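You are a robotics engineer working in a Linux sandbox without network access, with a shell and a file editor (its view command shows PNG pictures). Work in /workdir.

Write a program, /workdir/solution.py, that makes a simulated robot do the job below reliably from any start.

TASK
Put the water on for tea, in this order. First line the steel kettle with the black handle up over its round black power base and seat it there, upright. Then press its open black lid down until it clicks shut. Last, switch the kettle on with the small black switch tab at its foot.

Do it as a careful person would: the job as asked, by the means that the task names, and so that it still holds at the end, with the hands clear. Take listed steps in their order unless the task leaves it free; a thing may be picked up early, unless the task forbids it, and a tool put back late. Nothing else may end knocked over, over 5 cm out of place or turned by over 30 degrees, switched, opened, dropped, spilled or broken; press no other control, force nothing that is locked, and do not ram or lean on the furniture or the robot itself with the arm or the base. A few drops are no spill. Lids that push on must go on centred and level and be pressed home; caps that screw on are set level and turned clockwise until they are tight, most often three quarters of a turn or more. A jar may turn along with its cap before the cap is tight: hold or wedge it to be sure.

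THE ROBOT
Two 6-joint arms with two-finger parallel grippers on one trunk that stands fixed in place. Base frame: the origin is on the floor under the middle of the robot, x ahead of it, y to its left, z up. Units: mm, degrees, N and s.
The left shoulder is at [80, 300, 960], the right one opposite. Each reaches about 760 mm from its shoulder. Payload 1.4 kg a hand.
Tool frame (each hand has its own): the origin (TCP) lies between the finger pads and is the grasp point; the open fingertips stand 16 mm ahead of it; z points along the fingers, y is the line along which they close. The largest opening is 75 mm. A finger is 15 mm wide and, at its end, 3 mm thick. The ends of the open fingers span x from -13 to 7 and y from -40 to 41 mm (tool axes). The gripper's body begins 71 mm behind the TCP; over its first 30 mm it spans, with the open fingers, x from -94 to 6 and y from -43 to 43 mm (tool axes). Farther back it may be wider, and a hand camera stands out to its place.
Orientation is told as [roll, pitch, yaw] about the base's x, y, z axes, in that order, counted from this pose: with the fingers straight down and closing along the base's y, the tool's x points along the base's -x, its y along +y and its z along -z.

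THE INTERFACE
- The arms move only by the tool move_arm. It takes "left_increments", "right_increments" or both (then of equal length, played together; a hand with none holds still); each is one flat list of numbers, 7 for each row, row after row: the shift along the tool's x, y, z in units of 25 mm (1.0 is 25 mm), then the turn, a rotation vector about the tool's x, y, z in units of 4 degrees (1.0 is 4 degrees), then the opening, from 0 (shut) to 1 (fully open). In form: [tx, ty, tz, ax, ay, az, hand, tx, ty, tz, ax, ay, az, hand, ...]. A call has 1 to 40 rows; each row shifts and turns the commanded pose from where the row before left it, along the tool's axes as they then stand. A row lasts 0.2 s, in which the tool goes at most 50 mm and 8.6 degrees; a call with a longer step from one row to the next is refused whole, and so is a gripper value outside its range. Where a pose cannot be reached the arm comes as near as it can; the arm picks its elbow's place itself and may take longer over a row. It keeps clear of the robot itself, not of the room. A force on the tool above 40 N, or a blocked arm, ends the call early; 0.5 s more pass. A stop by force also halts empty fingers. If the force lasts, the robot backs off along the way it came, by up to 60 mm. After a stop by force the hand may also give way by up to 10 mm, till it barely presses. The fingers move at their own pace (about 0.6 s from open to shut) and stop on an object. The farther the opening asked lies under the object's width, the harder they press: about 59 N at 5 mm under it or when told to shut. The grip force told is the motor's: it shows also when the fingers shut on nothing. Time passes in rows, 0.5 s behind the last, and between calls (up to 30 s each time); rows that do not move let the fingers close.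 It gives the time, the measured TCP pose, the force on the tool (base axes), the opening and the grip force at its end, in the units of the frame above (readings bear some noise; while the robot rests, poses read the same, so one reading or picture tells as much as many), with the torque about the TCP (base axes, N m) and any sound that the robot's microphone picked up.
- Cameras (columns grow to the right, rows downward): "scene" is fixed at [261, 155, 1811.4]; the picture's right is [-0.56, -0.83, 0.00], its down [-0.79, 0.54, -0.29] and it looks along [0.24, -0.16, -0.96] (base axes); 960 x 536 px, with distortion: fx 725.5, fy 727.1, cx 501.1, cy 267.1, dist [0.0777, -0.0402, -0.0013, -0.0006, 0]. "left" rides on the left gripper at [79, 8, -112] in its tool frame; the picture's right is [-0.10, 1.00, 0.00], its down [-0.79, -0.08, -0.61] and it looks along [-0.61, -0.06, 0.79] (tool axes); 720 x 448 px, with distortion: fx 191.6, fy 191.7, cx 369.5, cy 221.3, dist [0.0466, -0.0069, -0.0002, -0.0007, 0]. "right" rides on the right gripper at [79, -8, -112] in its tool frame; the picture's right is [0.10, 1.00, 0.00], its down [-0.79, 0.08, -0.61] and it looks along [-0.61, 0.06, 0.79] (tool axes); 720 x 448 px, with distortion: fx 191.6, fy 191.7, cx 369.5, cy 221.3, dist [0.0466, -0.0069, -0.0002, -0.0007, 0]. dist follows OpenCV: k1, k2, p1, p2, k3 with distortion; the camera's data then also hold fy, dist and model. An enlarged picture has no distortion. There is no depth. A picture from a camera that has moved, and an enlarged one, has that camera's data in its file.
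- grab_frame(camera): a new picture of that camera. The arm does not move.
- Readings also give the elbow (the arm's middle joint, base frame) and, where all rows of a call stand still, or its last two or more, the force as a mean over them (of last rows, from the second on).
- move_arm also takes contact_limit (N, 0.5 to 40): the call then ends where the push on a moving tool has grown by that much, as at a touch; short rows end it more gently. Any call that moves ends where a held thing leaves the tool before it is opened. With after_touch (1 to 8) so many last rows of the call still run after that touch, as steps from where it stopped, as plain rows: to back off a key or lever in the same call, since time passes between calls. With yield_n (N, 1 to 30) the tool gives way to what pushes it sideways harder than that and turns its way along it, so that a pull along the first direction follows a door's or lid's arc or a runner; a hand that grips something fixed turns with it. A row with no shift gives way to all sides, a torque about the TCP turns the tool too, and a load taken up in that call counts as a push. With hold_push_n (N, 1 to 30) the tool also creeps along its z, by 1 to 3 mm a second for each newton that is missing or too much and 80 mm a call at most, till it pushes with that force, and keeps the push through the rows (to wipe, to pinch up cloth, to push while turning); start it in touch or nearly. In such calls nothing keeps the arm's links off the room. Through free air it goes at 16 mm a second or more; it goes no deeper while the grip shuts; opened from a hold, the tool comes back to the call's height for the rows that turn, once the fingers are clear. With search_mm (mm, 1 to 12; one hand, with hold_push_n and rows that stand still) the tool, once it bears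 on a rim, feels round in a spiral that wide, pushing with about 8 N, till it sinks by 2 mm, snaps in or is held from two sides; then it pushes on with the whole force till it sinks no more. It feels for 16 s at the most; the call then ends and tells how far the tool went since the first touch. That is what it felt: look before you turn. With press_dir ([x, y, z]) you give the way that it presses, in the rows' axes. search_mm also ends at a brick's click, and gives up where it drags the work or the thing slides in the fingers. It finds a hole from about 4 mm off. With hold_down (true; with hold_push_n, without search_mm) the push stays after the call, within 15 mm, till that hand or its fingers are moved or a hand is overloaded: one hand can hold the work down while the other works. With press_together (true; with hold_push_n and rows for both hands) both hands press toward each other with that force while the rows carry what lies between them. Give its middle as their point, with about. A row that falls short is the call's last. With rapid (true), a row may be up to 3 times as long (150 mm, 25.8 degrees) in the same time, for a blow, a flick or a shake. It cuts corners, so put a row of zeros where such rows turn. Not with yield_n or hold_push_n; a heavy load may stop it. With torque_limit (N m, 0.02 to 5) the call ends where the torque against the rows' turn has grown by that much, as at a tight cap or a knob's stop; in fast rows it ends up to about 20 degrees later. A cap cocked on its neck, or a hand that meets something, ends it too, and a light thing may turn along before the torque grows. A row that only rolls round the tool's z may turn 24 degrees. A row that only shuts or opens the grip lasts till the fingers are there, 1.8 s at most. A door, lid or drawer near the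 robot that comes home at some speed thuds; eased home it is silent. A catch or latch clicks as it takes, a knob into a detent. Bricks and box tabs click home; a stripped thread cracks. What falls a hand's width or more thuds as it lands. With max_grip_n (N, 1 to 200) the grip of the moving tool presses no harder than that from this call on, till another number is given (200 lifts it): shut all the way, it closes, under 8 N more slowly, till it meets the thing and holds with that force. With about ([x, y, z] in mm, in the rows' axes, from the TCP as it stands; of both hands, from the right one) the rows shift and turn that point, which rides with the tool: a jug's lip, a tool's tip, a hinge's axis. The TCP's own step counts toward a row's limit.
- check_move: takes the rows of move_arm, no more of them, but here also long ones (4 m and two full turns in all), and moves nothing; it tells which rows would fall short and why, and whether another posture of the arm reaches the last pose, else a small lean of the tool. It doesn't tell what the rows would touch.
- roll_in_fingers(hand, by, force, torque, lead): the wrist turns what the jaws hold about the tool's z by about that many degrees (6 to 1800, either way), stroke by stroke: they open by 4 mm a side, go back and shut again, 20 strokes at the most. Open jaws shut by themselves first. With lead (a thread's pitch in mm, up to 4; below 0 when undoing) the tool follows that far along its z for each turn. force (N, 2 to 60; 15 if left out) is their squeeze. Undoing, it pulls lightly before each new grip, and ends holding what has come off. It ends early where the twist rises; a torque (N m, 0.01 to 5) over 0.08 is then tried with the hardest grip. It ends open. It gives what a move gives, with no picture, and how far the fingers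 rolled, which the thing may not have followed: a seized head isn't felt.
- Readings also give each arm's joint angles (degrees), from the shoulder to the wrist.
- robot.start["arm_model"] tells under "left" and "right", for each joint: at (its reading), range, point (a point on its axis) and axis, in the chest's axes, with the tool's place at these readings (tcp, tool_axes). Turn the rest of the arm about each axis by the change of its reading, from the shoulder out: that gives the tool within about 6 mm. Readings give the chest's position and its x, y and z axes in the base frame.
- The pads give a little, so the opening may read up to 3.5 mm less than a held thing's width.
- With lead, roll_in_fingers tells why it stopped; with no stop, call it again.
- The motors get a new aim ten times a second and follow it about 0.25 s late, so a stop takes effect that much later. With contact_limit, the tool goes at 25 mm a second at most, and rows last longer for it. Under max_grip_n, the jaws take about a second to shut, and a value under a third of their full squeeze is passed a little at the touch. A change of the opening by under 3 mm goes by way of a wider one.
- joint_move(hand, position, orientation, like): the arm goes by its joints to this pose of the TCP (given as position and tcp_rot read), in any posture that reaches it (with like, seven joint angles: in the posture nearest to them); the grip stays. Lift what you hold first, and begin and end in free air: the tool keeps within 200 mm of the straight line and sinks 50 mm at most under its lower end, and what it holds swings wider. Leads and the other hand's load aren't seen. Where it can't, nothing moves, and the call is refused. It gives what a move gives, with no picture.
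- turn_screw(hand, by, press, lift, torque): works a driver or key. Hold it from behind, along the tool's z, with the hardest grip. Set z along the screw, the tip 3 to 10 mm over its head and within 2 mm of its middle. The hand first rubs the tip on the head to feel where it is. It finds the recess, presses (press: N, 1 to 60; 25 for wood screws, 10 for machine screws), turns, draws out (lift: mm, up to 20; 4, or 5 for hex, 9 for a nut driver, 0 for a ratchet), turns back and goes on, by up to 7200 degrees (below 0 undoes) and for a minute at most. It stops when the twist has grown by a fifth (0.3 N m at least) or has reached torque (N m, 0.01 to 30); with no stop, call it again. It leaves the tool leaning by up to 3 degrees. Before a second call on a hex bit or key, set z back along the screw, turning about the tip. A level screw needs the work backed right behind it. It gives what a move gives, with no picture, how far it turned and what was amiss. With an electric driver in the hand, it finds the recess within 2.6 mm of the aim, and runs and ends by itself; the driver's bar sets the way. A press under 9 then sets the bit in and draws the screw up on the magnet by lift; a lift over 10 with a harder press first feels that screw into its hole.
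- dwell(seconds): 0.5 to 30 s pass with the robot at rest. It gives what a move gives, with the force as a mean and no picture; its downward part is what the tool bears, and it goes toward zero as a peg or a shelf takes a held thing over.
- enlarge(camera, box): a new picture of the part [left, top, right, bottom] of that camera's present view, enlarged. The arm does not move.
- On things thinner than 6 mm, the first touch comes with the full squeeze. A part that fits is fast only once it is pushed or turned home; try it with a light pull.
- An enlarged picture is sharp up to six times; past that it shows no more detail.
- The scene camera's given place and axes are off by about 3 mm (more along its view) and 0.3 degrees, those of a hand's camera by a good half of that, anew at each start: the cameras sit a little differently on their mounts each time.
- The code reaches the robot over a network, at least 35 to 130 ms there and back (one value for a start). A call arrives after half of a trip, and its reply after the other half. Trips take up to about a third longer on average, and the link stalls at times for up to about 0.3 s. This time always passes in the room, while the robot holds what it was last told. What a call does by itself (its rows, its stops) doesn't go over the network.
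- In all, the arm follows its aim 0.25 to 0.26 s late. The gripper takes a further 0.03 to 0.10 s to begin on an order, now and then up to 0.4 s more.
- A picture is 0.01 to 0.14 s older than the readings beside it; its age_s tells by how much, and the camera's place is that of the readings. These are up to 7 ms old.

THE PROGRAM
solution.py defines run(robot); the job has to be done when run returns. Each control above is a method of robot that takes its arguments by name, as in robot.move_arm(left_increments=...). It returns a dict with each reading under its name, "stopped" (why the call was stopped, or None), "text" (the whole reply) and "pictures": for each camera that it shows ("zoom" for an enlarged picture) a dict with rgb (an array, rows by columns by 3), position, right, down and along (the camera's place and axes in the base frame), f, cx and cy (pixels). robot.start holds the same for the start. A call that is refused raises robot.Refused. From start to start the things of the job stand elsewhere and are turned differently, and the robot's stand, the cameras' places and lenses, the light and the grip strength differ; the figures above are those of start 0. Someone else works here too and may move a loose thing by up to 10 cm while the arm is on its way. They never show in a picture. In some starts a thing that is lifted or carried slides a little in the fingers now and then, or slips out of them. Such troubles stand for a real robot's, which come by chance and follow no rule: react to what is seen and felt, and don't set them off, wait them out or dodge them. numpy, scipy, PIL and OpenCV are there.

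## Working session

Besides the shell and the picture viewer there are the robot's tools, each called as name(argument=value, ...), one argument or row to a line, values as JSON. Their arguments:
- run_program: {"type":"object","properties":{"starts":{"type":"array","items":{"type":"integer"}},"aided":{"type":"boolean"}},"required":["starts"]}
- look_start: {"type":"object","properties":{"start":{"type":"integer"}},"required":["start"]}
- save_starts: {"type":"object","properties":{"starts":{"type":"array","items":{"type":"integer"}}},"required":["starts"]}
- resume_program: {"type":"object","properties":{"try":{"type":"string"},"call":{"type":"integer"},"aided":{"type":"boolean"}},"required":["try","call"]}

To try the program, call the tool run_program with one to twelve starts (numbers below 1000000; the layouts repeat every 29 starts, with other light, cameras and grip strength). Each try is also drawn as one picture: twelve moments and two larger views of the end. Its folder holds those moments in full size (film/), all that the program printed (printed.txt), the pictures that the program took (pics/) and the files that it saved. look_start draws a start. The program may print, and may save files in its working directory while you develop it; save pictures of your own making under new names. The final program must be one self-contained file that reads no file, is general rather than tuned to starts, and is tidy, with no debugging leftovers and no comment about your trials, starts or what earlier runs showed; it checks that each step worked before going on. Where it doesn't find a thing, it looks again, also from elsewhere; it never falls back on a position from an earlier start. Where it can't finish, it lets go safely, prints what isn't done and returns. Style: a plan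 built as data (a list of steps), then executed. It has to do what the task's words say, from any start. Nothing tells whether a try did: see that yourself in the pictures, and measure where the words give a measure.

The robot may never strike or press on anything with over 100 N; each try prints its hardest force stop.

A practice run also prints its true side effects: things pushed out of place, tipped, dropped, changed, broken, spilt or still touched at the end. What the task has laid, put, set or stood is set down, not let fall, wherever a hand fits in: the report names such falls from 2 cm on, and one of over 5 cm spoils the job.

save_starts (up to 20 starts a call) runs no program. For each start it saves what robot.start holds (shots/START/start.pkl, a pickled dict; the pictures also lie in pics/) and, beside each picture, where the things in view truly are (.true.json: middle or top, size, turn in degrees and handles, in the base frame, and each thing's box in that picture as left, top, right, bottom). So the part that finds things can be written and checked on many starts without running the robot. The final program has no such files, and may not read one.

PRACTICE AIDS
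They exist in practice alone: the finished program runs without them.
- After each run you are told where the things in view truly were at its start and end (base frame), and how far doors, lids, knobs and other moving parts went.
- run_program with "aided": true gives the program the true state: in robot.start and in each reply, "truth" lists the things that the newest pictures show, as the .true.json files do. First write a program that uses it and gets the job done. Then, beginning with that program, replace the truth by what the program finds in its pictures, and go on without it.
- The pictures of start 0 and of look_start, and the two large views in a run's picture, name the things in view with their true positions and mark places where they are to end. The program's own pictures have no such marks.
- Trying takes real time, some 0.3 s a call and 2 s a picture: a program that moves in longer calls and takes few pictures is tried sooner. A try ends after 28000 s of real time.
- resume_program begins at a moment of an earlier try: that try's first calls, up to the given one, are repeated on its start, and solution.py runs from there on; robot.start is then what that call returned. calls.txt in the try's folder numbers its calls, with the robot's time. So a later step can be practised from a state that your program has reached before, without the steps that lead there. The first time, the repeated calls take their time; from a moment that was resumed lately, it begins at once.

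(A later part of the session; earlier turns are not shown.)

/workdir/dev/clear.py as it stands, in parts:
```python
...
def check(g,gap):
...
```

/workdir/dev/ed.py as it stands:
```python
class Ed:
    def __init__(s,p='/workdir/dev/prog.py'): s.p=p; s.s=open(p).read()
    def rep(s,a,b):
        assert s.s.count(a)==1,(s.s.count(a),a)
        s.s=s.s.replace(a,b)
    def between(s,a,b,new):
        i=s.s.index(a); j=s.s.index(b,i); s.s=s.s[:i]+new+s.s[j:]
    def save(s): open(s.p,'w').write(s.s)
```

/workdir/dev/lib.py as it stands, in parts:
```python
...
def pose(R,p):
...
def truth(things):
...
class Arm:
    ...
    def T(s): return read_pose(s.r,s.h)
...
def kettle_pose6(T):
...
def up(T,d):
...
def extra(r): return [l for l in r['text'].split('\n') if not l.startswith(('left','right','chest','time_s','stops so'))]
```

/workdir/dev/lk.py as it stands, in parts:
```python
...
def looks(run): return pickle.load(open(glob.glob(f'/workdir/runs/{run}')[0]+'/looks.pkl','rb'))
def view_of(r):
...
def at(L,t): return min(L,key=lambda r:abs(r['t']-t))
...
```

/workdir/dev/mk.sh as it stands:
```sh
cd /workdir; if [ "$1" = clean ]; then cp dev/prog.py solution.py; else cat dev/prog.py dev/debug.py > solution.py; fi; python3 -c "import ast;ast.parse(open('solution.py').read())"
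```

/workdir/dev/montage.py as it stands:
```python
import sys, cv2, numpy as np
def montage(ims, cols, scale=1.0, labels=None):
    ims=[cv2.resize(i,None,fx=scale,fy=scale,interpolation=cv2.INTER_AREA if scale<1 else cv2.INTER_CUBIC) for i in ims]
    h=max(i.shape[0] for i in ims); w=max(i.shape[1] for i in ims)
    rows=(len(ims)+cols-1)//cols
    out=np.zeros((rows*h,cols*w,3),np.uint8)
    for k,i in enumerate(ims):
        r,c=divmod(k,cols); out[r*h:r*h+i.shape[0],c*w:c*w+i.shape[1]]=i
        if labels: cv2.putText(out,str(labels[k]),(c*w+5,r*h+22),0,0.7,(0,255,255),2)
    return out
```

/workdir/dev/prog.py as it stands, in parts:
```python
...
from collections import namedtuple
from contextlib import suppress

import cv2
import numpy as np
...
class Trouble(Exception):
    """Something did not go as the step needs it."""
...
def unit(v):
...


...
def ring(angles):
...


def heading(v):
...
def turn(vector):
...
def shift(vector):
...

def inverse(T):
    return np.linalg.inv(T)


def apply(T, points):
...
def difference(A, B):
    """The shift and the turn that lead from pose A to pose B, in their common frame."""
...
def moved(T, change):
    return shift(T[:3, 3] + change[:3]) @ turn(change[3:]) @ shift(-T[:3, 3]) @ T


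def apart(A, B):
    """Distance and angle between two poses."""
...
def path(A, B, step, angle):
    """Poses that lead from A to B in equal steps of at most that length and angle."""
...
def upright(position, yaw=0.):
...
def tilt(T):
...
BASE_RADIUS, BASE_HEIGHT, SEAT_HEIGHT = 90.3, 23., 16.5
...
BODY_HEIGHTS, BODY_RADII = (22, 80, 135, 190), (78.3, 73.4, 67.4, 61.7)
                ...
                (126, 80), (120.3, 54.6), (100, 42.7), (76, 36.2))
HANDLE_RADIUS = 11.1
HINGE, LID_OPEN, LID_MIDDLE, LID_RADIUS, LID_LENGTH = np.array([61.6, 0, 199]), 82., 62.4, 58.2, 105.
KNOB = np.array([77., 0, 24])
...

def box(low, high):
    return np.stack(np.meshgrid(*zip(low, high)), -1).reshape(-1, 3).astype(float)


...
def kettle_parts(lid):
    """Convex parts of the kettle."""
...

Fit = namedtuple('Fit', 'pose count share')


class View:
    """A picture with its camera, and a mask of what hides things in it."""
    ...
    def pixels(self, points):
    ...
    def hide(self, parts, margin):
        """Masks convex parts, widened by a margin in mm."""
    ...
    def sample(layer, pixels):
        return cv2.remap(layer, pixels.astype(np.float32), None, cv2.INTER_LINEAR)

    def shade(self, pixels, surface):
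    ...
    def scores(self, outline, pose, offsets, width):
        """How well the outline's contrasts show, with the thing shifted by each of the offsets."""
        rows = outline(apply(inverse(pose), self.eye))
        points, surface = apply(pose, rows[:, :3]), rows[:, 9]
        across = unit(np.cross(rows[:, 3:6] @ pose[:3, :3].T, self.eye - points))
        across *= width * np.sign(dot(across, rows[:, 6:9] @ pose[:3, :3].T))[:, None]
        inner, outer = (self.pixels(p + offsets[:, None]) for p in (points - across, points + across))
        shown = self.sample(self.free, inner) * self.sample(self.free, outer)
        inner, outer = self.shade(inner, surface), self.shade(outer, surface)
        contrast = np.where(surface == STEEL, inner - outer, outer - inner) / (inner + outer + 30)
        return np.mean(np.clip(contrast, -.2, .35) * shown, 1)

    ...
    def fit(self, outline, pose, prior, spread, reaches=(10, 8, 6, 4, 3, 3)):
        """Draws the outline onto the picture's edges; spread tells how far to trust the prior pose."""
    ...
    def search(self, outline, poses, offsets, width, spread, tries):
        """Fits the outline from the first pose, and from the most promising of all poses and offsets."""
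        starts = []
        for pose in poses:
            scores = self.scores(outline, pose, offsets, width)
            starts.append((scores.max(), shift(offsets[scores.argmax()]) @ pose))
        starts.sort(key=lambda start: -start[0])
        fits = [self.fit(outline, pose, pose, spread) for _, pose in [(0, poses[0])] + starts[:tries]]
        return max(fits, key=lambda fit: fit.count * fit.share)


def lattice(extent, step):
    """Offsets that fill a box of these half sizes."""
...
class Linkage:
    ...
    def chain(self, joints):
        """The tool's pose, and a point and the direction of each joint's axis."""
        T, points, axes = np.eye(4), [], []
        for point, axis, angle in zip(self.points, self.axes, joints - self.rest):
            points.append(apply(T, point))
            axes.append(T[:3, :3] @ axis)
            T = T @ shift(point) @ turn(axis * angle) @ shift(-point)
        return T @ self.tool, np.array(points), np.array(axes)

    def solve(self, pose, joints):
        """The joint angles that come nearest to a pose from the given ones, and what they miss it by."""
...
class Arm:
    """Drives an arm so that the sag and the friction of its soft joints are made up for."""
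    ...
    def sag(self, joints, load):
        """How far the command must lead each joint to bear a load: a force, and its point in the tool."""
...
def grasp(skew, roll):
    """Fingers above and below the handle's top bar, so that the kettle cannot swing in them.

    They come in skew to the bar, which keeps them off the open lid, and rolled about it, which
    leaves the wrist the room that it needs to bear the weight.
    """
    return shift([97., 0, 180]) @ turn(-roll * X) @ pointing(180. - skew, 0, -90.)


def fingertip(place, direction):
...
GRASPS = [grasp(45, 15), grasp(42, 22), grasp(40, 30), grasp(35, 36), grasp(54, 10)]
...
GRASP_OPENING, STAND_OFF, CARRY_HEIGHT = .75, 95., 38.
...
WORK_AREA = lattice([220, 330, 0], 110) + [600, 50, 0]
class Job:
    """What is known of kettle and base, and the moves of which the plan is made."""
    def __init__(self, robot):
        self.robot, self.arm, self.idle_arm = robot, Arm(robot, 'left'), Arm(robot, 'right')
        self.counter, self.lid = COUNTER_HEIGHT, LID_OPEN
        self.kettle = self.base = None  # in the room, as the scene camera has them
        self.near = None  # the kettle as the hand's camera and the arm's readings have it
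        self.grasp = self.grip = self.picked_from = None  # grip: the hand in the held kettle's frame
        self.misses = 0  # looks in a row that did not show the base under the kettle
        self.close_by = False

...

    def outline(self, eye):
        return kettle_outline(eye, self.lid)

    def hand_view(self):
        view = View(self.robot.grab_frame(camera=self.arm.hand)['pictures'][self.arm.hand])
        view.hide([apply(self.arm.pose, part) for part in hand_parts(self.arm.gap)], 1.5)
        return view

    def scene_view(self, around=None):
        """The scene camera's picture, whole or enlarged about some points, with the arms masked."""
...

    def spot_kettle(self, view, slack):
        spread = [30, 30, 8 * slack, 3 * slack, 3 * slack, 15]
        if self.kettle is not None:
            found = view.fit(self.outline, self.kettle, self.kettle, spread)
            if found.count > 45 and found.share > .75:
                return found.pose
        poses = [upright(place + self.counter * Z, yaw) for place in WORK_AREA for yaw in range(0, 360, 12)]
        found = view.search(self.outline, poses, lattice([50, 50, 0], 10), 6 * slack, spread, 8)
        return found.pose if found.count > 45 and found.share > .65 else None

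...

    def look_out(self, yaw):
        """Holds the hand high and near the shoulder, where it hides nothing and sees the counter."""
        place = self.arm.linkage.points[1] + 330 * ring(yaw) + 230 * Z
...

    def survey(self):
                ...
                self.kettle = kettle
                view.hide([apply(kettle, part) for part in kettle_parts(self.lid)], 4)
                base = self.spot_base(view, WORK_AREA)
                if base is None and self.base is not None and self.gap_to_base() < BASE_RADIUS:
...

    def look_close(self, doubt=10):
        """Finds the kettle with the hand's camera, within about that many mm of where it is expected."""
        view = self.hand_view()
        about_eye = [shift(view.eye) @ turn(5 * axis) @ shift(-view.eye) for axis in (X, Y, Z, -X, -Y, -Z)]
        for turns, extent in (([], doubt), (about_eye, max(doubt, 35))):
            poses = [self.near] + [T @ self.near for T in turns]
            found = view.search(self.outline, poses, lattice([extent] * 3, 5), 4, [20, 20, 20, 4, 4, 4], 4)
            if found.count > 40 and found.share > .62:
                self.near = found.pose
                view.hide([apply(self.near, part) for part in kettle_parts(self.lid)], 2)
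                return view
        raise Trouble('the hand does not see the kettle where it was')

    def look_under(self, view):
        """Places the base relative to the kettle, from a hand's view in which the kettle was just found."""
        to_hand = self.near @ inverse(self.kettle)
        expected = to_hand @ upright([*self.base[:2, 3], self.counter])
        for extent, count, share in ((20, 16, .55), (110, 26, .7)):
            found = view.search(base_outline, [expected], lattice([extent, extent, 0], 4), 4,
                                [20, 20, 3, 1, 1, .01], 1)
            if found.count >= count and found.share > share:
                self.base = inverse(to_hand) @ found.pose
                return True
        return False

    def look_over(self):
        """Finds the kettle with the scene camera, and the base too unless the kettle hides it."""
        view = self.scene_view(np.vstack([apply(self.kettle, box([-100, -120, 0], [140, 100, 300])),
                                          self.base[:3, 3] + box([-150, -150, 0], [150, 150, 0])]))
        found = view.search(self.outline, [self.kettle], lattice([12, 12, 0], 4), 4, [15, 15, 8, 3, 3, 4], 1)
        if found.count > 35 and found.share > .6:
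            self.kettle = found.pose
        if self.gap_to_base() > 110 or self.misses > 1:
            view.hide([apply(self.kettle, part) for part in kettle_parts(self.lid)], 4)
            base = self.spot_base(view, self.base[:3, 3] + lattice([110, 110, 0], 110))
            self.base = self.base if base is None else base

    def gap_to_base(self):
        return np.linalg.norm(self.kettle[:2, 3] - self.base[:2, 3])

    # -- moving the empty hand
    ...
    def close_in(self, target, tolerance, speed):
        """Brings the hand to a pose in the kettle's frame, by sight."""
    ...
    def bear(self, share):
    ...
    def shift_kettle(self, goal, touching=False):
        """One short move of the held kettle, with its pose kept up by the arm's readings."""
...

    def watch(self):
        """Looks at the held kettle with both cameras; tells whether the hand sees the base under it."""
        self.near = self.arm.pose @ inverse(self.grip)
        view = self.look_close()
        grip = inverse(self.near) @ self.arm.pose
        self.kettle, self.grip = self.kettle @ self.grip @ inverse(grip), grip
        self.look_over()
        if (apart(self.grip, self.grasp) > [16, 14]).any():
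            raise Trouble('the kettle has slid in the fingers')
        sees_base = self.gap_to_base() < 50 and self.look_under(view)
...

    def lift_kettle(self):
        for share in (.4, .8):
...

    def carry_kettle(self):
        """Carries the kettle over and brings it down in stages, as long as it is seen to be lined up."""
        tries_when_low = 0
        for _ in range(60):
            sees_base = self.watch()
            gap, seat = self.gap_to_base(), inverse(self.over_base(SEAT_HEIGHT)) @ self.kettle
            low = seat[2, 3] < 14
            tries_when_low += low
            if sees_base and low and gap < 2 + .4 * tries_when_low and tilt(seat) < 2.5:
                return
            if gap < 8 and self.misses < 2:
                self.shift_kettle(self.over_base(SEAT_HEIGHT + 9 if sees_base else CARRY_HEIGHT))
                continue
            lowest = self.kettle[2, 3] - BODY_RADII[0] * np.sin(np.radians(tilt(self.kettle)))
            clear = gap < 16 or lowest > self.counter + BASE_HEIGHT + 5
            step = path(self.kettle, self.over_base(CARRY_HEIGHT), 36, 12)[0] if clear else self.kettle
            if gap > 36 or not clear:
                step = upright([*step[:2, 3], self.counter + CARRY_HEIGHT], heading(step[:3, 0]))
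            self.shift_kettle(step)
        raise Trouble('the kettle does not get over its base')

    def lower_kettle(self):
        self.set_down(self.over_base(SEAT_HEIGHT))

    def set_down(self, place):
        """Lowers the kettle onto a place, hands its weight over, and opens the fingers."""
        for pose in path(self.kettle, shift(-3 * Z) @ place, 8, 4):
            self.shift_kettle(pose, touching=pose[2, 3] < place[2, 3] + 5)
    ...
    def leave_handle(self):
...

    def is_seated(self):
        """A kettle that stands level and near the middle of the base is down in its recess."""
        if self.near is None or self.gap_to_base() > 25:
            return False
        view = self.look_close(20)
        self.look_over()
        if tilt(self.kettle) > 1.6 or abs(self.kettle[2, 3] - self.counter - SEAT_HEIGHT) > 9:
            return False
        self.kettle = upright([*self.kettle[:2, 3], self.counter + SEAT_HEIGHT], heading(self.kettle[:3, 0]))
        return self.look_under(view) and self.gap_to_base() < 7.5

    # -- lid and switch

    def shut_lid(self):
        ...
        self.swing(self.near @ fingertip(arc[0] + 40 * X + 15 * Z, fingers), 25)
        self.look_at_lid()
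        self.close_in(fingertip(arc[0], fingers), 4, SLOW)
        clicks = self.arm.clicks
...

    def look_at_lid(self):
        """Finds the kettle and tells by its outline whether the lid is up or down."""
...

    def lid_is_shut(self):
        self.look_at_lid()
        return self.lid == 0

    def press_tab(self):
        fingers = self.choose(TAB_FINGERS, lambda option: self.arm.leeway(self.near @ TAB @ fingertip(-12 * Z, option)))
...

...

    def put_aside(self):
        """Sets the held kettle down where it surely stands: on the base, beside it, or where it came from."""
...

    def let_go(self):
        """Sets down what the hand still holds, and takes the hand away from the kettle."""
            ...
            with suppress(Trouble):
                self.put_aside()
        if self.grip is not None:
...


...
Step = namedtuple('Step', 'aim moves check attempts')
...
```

View /workdir/view/mp.png

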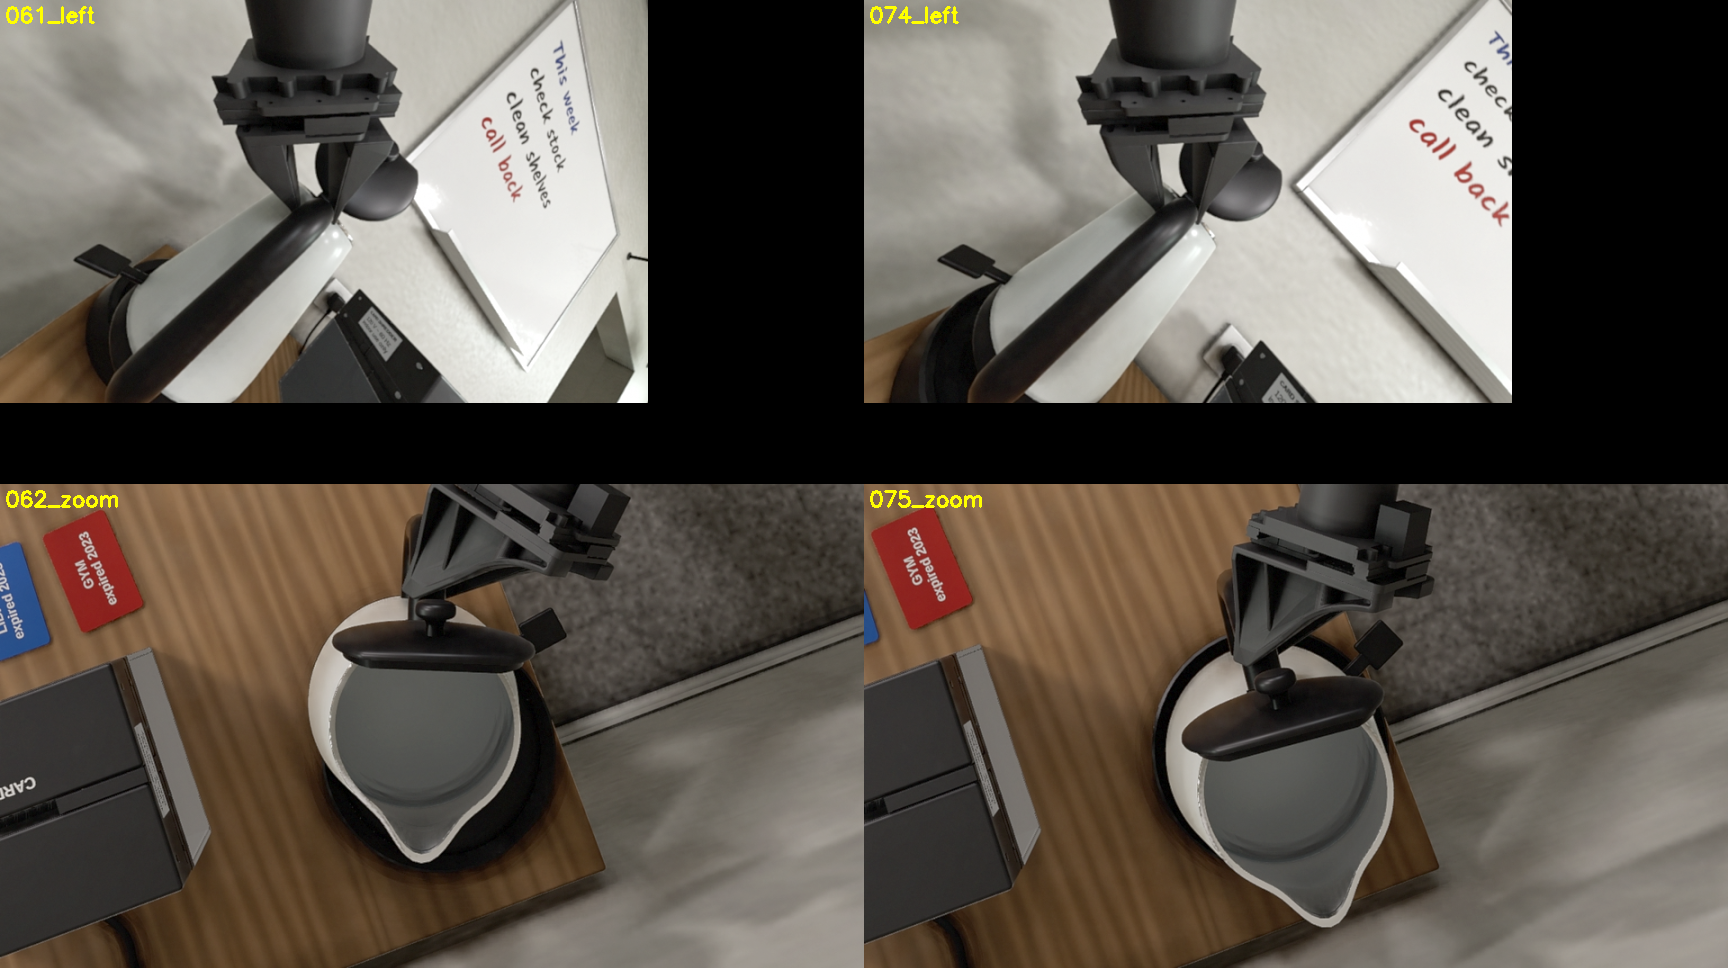

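```bash
cd /workdir; cp dev/prog.py dev/prog_v1.py; python3 - <<'EOF'
import sys; sys.path.insert(0,'dev')
from ed import Ed
e=Ed()
e.rep("from contextlib import suppress\n","from contextlib import suppress\nfrom functools import partial\n")
e.rep("""Fit = namedtuple('Fit', 'pose count share')
""","""class Fit(namedtuple('Fit', 'pose count share')):
    \"\"\"A pose, how many points of the outline lie on edges there, and what share of those in view.\"\"\"

    def merit(self):
        return self.count * self.share
""")
e.rep("""        return cv2.remap(layer, pixels.astype(np.float32), None, cv2.INTER_LINEAR)
""","""        if not pixels.size:
            return np.zeros(pixels.shape[:2] + layer.shape[2:])
        return cv2.remap(layer, pixels.astype(np.float32), None, cv2.INTER_LINEAR)
""")
e.rep("return np.mean(np.clip(contrast, -.2, .35) * shown, 1)","return np.sum(np.clip(contrast, -.2, .35) * shown, 1) / max(len(rows), 1)")
e.rep("return max(fits, key=lambda fit: fit.count * fit.share)","return max(fits, key=Fit.merit)")
e.rep("""def box(low, high):""","""def lowest_edge(kettle):
    \"\"\"The point of the foot's rim, in the kettle's frame, that is lowest at this pose.\"\"\"
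    return BODY_RADII[0] * unit(-kettle[2, :3] * [1, 1, 0])


def box(low, high):""")

e.between("    def outline(self, eye):","    def hand_view(self):","")
e.between("    def spot_kettle(self, view, slack):","    def look_out(self, yaw):",'''    def find_kettle(self, view, poses, offsets, width, spread, tries):
        """The best fit of the kettle; the lid is taken to have moved where it fits clearly better so."""
        found = view.search(partial(kettle_outline, lid=self.lid), poses, offsets, width, spread, tries)
        other = view.fit(partial(kettle_outline, lid=LID_OPEN - self.lid), found.pose, found.pose, spread)
        if other.share > .8 and other.merit() > max(1.06 * found.merit(), 35):
            self.lid, found = LID_OPEN - self.lid, other
        return found

    def spot_kettle(self, view, slack):
        """The standing kettle where it was if it still shows there, or else anywhere on the counter."""
        spread = [30, 30, 8 * slack, 3 * slack, 3 * slack, 15]
        if self.kettle is not None:
            height = SEAT_HEIGHT if self.base is not None and self.gap_to_base() < BASE_RADIUS else 0.
            before = upright([*self.kettle[:2, 3], self.counter + height], heading(self.kettle[:3, 0]))
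            found = self.find_kettle(view, [before], lattice([20, 20, 0], 5), 4 * slack, spread, 1)
            if found.count > 45 and found.share > .8:
                return found.pose
        poses = [upright(place + self.counter * Z, yaw) for place in WORK_AREA for yaw in range(0, 360, 12)]
        found = self.find_kettle(view, poses, lattice([50, 50, 0], 10), 6 * slack, spread, 8)
        return found.pose if found.count > 45 and found.share > .65 else None

    def spot_base(self, view, places):
        """The base where it was if it still shows there, or else near one of the places."""
        view.hide([apply(self.kettle, part) for part in kettle_parts(self.lid)], 4)
        flat = [.1, .01, .01, .01]
        if self.base is not None:
            before = upright([*self.base[:2, 3], self.counter])
            found = view.fit(base_outline, before, before, [2, 2, *flat], (5, 4, 3, 3))
            if found.count > 15 and found.share > .5:
                return found.pose
        poses = [upright([x, y, self.counter]) for x, y, _ in places]
        found = view.search(base_outline, poses, lattice([56, 56, 0], 7), 6, [30, 30, *flat], 5)
        inside = view.pixels(apply(found.pose, ring(np.arange(0, 360, 20)) * 50 + SEAT_HEIGHT * Z))[None]
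        light = view.sample(view.layers[..., 1], inside)[view.sample(view.free, inside) > 0]
        dark = len(light) > 3 and np.median(light) < view.darkness
        return found.pose if found.count > 24 and found.share > .55 and dark else None

''')
e.rep("""                view.hide([apply(kettle, part) for part in kettle_parts(self.lid)], 4)
                base = self.spot_base""","""                base = self.spot_base""")
e.between("    def look_close(self, doubt=10):","    def gap_to_base(self):",'''    def look_close(self, doubt=10):
        """Finds the kettle with the hand's camera, within about that many mm of where it is expected."""
        view = self.hand_view()
        swung = [self.near @ turn_about(GRIP_POINT, angle * Y) for angle in range(-42, 20, 6)]
        askew = [turn_about(view.eye, 5 * axis) @ self.near for axis in (X, Y, Z, -X, -Y, -Z)]
        fits = []
        for poses, extent in (([], doubt), (swung, 10), (askew, max(doubt, 35))):
            offsets = lattice([extent] * 3, 5)
            fits.append(self.find_kettle(view, [self.near] + poses, offsets, 4, [20, 20, 20, 4, 4, 4], 4))
            if fits[-1].count > 40 and fits[-1].share > .8:
                break
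        found = max(fits, key=Fit.merit)
        if found.count < 35 or found.share < .62:
            raise Trouble('the hand does not see the kettle where it was')
        self.near = found.pose
        return view

    def look_under(self, view):
        """Places the base relative to the kettle, from a hand's view in which the kettle was just found."""
        view.hide([apply(self.near, part) for part in kettle_parts(self.lid)], 2)
        to_hand = self.near @ inverse(self.kettle)
        expected = to_hand @ upright([*self.base[:2, 3], self.counter])
        for extent, doubt, count, share in ((20, 20, 16, .55), (0, 2, 9, .7), (110, 20, 26, .7)):
            found = view.search(base_outline, [expected], lattice([extent, extent, 0], 4), 4,
                                [doubt, doubt, 3, 1, 1, .01], 1)
            if found.count >= count and found.share > share:
                self.base = inverse(to_hand) @ found.pose
                return True
        return False

    def look_over(self):
        """Finds the kettle with the scene camera, enlarged to take in the base as well."""
        view = self.scene_view(np.vstack([apply(self.kettle, box([-100, -120, 0], [140, 100, 300])),
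                                          self.base[:3, 3] + box([-150, -150, 0], [150, 150, 0])]))
        found = self.find_kettle(view, [self.kettle], lattice([12, 12, 0], 4), 4, [15, 15, 8, 3, 3, 4], 1)
        if found.count > 35 and found.share > .6:
            self.kettle = found.pose
        return view

    def sees_base(self, hand_view, scene_view):
        """Finds the base anew: with the hand's camera once the kettle is over it, or else from above."""
        if self.gap_to_base() < 50 and self.look_under(hand_view):
            return True
        base = self.spot_base(scene_view, self.base[:3, 3] + lattice([110, 110, 0], 110))
        self.base = self.base if base is None else base
        return base is not None

''')
e.rep("""def inverse(T):""","""def turn_about(point, vector):
    return shift(point) @ turn(vector) @ shift(-point)


def inverse(T):""")
e.rep("return shift(T[:3, 3] + change[:3]) @ turn(change[3:]) @ shift(-T[:3, 3]) @ T","return shift(change[:3]) @ turn_about(T[:3, 3], change[3:]) @ T")
e.rep("T = T @ shift(point) @ turn(axis * angle) @ shift(-point)","T = T @ turn_about(point, axis * angle)")
e.rep("HANDLE_RADIUS = 11.1\n","HANDLE_RADIUS, GRIP_POINT = 11.1, np.array([97., 0, 180])\n")
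e.rep("return shift([97., 0, 180]) @ turn(-roll * X)","return shift(GRIP_POINT) @ turn(-roll * X)")
e.rep("""        self.misses = 0  # looks in a row that did not show the base under the kettle
""","")
e.between("    def watch(self):","    def lift_kettle(self):",'''    def watch(self):
        """Finds the held kettle in the fingers and in the room; gives both cameras' views."""
        self.near = self.arm.pose @ inverse(self.grip)
        hand_view = self.look_close()
        grip = inverse(self.near) @ self.arm.pose
        self.kettle, self.grip = self.kettle @ self.grip @ inverse(grip), grip
        return hand_view, self.look_over()

''')
e.between("    def carry_kettle(self):","    def lower_kettle(self):",'''    def carry_kettle(self):
        """Carries the kettle over and brings it down in stages, as long as it is seen to be lined up."""
        tries_when_low = misses = 0
        for _ in range(60):
            views = self.watch()
            if (apart(self.grip, self.grasp) > [18, 12]).any():
                raise Trouble('the kettle has slid in the fingers')
            sees_base = self.sees_base(*views)
            gap, seat = self.gap_to_base(), inverse(self.over_base(SEAT_HEIGHT)) @ self.kettle
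            misses = misses + 1 if gap < 25 and not sees_base else 0
            if misses > 4:
                raise Trouble('the base is not under the kettle')
            low = seat[2, 3] < 14
            tries_when_low += low
            if sees_base and low and gap < 2 + .4 * tries_when_low and tilt(seat) < 2.5:
                return
            if gap < 8 and misses < 2:
                self.shift_kettle(self.over_base(SEAT_HEIGHT + 9 if sees_base else CARRY_HEIGHT))
                continue
            clear = gap < 16 or apply(self.kettle, lowest_edge(self.kettle))[2] > self.counter + BASE_HEIGHT + 5
            step = path(self.kettle, self.over_base(CARRY_HEIGHT), 36, 12)[0] if clear else self.kettle
            if gap > 36 or not clear:
                step = upright([*step[:2, 3], self.counter + CARRY_HEIGHT], heading(step[:3, 0]))
            self.shift_kettle(step)
        raise Trouble('the kettle does not get over its base')

''')
e.between("    def is_seated(self):","    # -- lid and switch",'''    def is_seated(self):
        """A kettle that stands level and near the middle of the base is down in its recess."""
        if self.near is None or self.gap_to_base() > 25:
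            return False
        views = self.look_close(20), self.look_over()
        if tilt(self.kettle) > 1.6 or abs(self.kettle[2, 3] - self.counter - SEAT_HEIGHT) > 9:
            return False
        self.kettle = upright([*self.kettle[:2, 3], self.counter + SEAT_HEIGHT], heading(self.kettle[:3, 0]))
        return self.sees_base(*views) and self.gap_to_base() < 7.5

''')
e.between("    def look_at_lid(self):","    def press_tab(self):",'''    def lid_is_shut(self):
        self.look_close(30)
        return self.lid == 0

''')
e.rep("""        self.look_at_lid()
        self.close_in(fingertip(arc[0]""","""        self.look_close(30)
        self.close_in(fingertip(arc[0]""")
e.between("    def put_aside(self):","    def let_go(self):",'''    def put_back(self):
        """Carries the kettle back as it hangs, lands its lowest edge where that stood, and stands it up."""
        for _ in range(20):
            with suppress(Trouble):
                self.watch()
            self.bear(1.)
            hanging = self.picked_from @ self.grasp @ inverse(self.grip)
            edge = lowest_edge(hanging)
            now, home = apply(self.kettle, edge), apply(self.picked_from, edge)
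            way = (home - now) * [1, 1, 0]
            if np.linalg.norm(way) < 10:
                break
            over_base = np.linalg.norm(now[:2] - self.base[:2, 3]) < BASE_RADIUS + 20
            rise = self.counter + BASE_HEIGHT * over_base + 14 - now[2]
            step = rise * Z + unit(way) * min(np.linalg.norm(way), 36 if rise < 9 else 0)
            turned = path(self.kettle, hanging, np.inf, 12)[0]
            self.shift_kettle(shift(now + step - apply(turned, edge)) @ turned)
        self.shift_kettle(shift(home - apply(self.kettle, edge)) @ self.kettle, touching=True)
        self.kettle, self.grip = self.kettle @ self.grip @ inverse(self.grasp), self.grasp
        self.bear(.7)
        self.set_down(self.picked_from)
        self.leave_handle()

''')
e.rep("self.put_aside()","self.put_back()")
e.save()
EOF
cat > dev/debug.py <<'EOF'


# ======== development hooks
import pickle, sys, time, copy
sys.path.insert(0,'/workdir/dev')
import lib as _lib
np.set_printoptions(precision=1,suppress=True,linewidth=200)
_LOG=open('log.txt','w'); _S=dict(r=None,T={},views=[],calls=0)
def _log(*a): print(f"[{_S['r']['time_s']:.0f}s]" if _S['r'] else '',*a,file=_LOG,flush=True)
_read=Arm.read
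def _r(self,reply):
    _S['r']=reply
    if reply.get('truth'): _S['T'].update(_lib.truth(reply['truth']))
    e=_lib.extra(reply)
    if e and reply is not self.robot.start and any('heard' in l or 'stop' in l for l in e): _log('  reply',e)
    return _read(self,reply)
Arm.read=_r
_fk=Job.find_kettle
def _f(j,*a):
    lid=j.lid; f=_fk(j,*a); _S.setdefault('fits',[]).append(f"K{f.count}/{f.share:.2f}"+('' if lid==j.lid else f' LID={j.lid:.0f}')); return f
Job.find_kettle=_f
_search=View.search
def _s(self,outline,*a):
    f=_search(self,outline,*a)
    if outline is base_outline: _S.setdefault('fits',[]).append(f"B{f.count}/{f.share:.2f}")
    return f
View.search=_s
_fit=View.fit
def _ft(self,outline,*a):
    f=_fit(self,outline,*a)
    if outline is base_outline and len(a)==4: _S.setdefault('fits',[]).append(f"b{f.count}/{f.share:.2f}")
    return f
View.fit=_ft
_init=View.__init__
def _i(self,p):
    self.pic=p; _init(self,p)
View.__init__=_i
def _state(j):
    s=' '.join(_S.pop('fits',[])); T=_S['T']
    if 'kettle' in T and j.kettle is not None:
        K=_lib.kettle_pose6(T); b=np.array(T['kettle base']['centre'])
        s+=f" | true h {K[2,3]-760:.0f} tilt {tilt(K):.1f} off {K[:2,3]-b[:2]} lid {T['kettle lid']['now']:.0f}"
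    if j.kettle is not None and j.base is not None:
        s+=f" | est h {j.kettle[2,3]-j.base[2,3]:.0f} tilt {tilt(j.kettle):.1f}/{tilt(j.base):.1f} off {j.kettle[:2,3]-j.base[:2,3]}"
    if j.near is not None:
        H=inverse(j.near)@j.arm.pose; s+=f" | hand {H[:3,3]}"
        if j.grip is not None: s+=f" slid {difference(j.grasp,j.grip)[3:]} gap {j.arm.gap} F {_S['r'][j.arm.hand+'_gripper_force']} bias {j.arm.bias}"
    return s
def _wrap(name):
    if not hasattr(Job,name): return None
    f=getattr(Job,name)
    def w(j,*a,**k):
        try: r=f(j,*a,**k)
        except Trouble as t: _log(name,'TROUBLE',t,_state(j)); raise
        caller=sys._getframe(1).f_code.co_name
        if (name,caller) in (('watch','carry_kettle'),('sees_base','is_seated')): return r
        _log({'sees_base':'watch'}.get(name,name),r if isinstance(r,(bool,np.bool_)) else '',_state(j), *(('grasp',[i for i,g in enumerate(GRASPS) if g is j.grasp],'q',j.arm.joints.round()) if name=='approach_handle' else ())); return r
    setattr(Job,name,w); return w
_W={n:_wrap(n) for n in ('survey','approach_handle','close_in','take_handle','lift_kettle','watch','sees_base','carry_kettle','put_back','set_down','leave_handle','is_seated','shut_lid','lid_is_shut','press','press_tab','lamp_is_lit','let_go')}
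PLAN=[Step(s.aim,[_W.get(m.__name__,m) for m in s.moves],_W.get(s.check.__name__,s.check),s.attempts) for s in PLAN]

class _Proxy:
    def __init__(s,r): s._r=r
    def __getattr__(s,n):
        a=getattr(s._r,n)
        if n not in ('grab_frame','enlarge'): return a
        def f(**k):
            r=a(**k)
            if 'heard' in r['text']: _log('  picture reply',r['text'])
            if r.get('truth'): _S['T'].update(_lib.truth(r['truth']))
            return r
        return f
_run=run
def run(robot):
    t=time.time(); c=time.process_time()
    try: _run(_Proxy(robot))
    finally:
        _log('real',round(time.time()-t),'cpu',round(time.process_time()-c))
        for r in _LK: r['pic']=dict(r['pic'],rgb=cv2.imencode('.jpg',np.asarray(r['pic']['rgb'],np.uint8),[1,98])[1]); r['free']=cv2.imencode('.png',r['free'])[1]
        pickle.dump(_LK,open('looks.pkl','wb'))
_JL=open('joints.txt','w')
def _jw(name):
    f=getattr(Arm,name)
    def w(a,command,x):
        if name=='send_line' and sys._getframe(1).f_code.co_name=='send_joints': _log('REFUSED',a.joints,a.load[0])
        before=a.joints.copy(); aim=a.linkage.solve(command,a.joints)[0]
        try: f(a,command,x)
        finally: print(name[5],_S['r']['time_s'],round(a.load[0][2],1),*np.r_[before,aim,a.joints,a.sag(a.joints,a.load),a.bias].round(3),file=_JL,flush=True)
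    setattr(Arm,name,w)
_jw('send_line'); _jw('send_joints')

_LK=[]
def _vw(name):
    f=getattr(Job,name)
    def w(j,*a):
        v=f(j,*a)
        _LK.append(dict(kind=name,by=sys._getframe(1).f_code.co_name,t=_S['r']['time_s'],pic=v.pic,free=v.free.copy(),T=dict(_S['T']),pose=j.arm.pose,gap=j.arm.gap,
            state={k:x for k,x in vars(j).items() if k not in ('robot','arm','idle_arm')}))
        return v
    setattr(Job,name,w)
_vw('hand_view'); _vw('scene_view')
EOF
sh dev/mk.sh; grep -n "self.outline\|misses" dev/prog.py
```

```text
870:        tries_when_low = misses = 0
877:            misses = misses + 1 if gap < 25 and not sees_base else 0
878:            if misses > 4:
884:            if gap < 8 and misses < 2:
```

```bash
cd /workdir/dev; cat > t9.py <<'EOF'
from lk import *
import time, lib
L=looks('029_start8')
for t in (45.4,47.1,104,100):
    r=at(L,t); j=Job.__new__(Job); j.lid=LID_OPEN; j.near=r['near']; j.hand_view=lambda: view_of(r)
    fk=Job.find_kettle
    def f(*a):
        x=fk(j,*a); print('   ',x.count,round(x.share,2),j.lid); return x
    j.find_kettle=f
    c=time.time()
    try: j.look_close()
    except Trouble as e: print(e)
    print(r['t'],difference(r['near'],j.near),'tilt',tilt(j.near),'true',tilt(lib.kettle_pose6(r['T'])),'hand',(inverse(j.near)@r['pose'])[:3,3],round(time.time()-c,1))
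EOF
python3 t9.py
```

```text
    93 0.93 82.0
45.4 [-0.   0.3 -0.   0.  -0.1  0. ] tilt 1.1540715613471322 true 0.7060713086079038 hand [ 92.1  -5.  180.7] 0.2
    29 0.33 82.0
    70 0.96 0.0
47.1 [-65.4 -52.3 -24.4 -17.2  21.7  -5.8] tilt 27.125501419199203 true 28.614683917105697 hand [102.7  -0.7 175.9] 0.6
    42 0.5 82.0
    68 0.91 0.0
103.7 [-36.  -41.2 -18.6 -12.7  12.1  -1.4] tilt 17.396828700677823 true 15.400326943843199 hand [ 94.1  -5.1 177.4] 0.7
    75 0.95 0.0
100.2 [-2.3 -5.7  0.1 -1.7  0.5  0. ] tilt 1.300879484032525 true 1.8536575698717799 hand [ 88.6  -3.8 176.6] 0.2
```

run_program(
  starts=[8,15],
  aided=true,
)

```text
start 8: the program ran to its end; ended at 135 s after 142 calls; force stops 0; side effects: none; picture: runs/030_start8/film.png
truly, at the start (base frame, mm): kettle middle [555.0, -76.0, 858.0], turned -135.0 degrees; kettle base top [723.0, 160.0, 777.0], turned 48.0 degrees; kettle lid middle [540.0, -92.0, 1016.0], turned to 81.8 degrees (shut 0.0, open 82.0); kettle switch middle [469.0, -25.0, 782.0], turned to 0.0 degrees (shut 0.0, open 14.0); gym card middle [672.0, -206.0, 761.0], turned -130.0 degrees; library card middle [725.0, -259.0, 761.0], turned -135.0 degrees; kettle base middle [723.0, 160.0, 771.0], turned 138.0 degrees; old drive middle [799.0, -318.0, 765.0], turned -50.0 degrees; card shredder power button middle [822.0, -182.0, 930.0], slid to -0.0 (shut 0.0, open 2.0)
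truly, at the end (base frame, mm): kettle middle [697.0, 142.0, 874.0], turned -145.0 degrees; kettle lid middle [721.0, 158.0, 975.0], turned to -0.0 degrees (shut 0.0, open 82.0); kettle switch middle [624.0, 207.0, 789.0], turned to 14.0 degrees (shut 0.0, open 14.0); kettle base middle [723.0, 160.0, 771.0], turned 138.0 degrees; gym card middle [672.0, -206.0, 761.0], turned -130.0 degrees; library card middle [725.0, -259.0, 761.0], turned -135.0 degrees; card shredder middle [834.0, -85.0, 860.0], turned -45.0 degrees
truly, parts that move: kettle lid turns from 0 (shut) to 82 (open) degrees: 81.8 at the start, -0 to 81.8 on the way, -0 at the end; kettle switch turns from 0 (shut) to 14 (open) degrees: 0 at the start, 0 to 14 on the way, 14 at the end; card shredder power button slides from 0 (shut) to 2 (open) mm: -0 at the start, -0 to -0 on the way, -0 at the end; drive dock erase button slides from 0 (shut) to 2 (open) mm: -0 at the start, -0 to -0 on the way, -0 at the end
The kettle is on its base, shut and switched on.

start 15: the program ran to its end; ended at 200 s after 177 calls; force stops 1, the hardest at 40 N; side effects: none; picture: runs/030_start15/film.png
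truly, at the start (base frame, mm): kettle middle [517.0, 24.0, 858.0], turned 131.0 degrees; kettle base top [683.0, 240.0, 777.0], turned -122.0 degrees; kettle lid middle [502.0, 40.0, 1016.0], turned to 81.8 degrees (shut 0.0, open 82.0); kettle switch middle [574.0, 105.0, 782.0], turned to 0.0 degrees (shut 0.0, open 14.0); kettle base middle [683.0, 240.0, 771.0], turned -32.0 degrees; gym card middle [677.0, -65.0, 761.0], turned -130.0 degrees; library card middle [730.0, -118.0, 761.0], turned -135.0 degrees; old drive middle [799.0, -247.0, 765.0], turned -50.0 degrees
truly, at the end (base frame, mm): kettle middle [516.0, 42.0, 858.0], turned 96.0 degrees; kettle base top [683.0, 240.0, 777.0], turned -122.0 degrees; kettle lid middle [519.0, 14.0, 959.0], turned to -0.0 degrees (shut 0.0, open 82.0); kettle switch middle [610.0, 76.0, 782.0], turned to 0.0 degrees (shut 0.0, open 14.0); kettle base middle [683.0, 240.0, 771.0], turned -32.0 degrees; card shredder middle [834.0, -14.0, 860.0], turned -45.0 degrees; gym card middle [677.0, -65.0, 761.0], turned -130.0 degrees; card shredder power button middle [822.0, -111.0, 930.0], slid to -0.0 (shut 0.0, open 2.0); library card middle [730.0, -118.0, 761.0], turned -135.0 degrees; card shredder cord middle [928.0, 72.0, 813.0]; card shredder plug middle [981.0, 133.0, 890.0], turned -45.0 degrees
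truly, parts that move: kettle lid turns from 0 (shut) to 82 (open) degrees: 81.8 at the start, -0 to 82 on the way, -0 at the end; kettle switch turns from 0 (shut) to 14 (open) degrees: 0 at the start, 0 to 0 on the way, 0 at the end; card shredder power button slides from 0 (shut) to 2 (open) mm: -0 at the start, -0 to -0 on the way, -0 at the end
While trying to seat the kettle on its base: the hand does not see the kettle where it was.
While trying to seat the kettle on its base: the kettle has slid in the fingers.
While trying to seat the kettle on its base: the kettle has slid in the fingers.
While trying to seat the kettle on its base: the kettle is out of reach.
While trying to seat the kettle on its base: the kettle is out of reach.
While trying to seat the kettle on its base: the kettle is out of reach.
Not done: seat the kettle on its base; press the lid shut; switch the kettle on.
```

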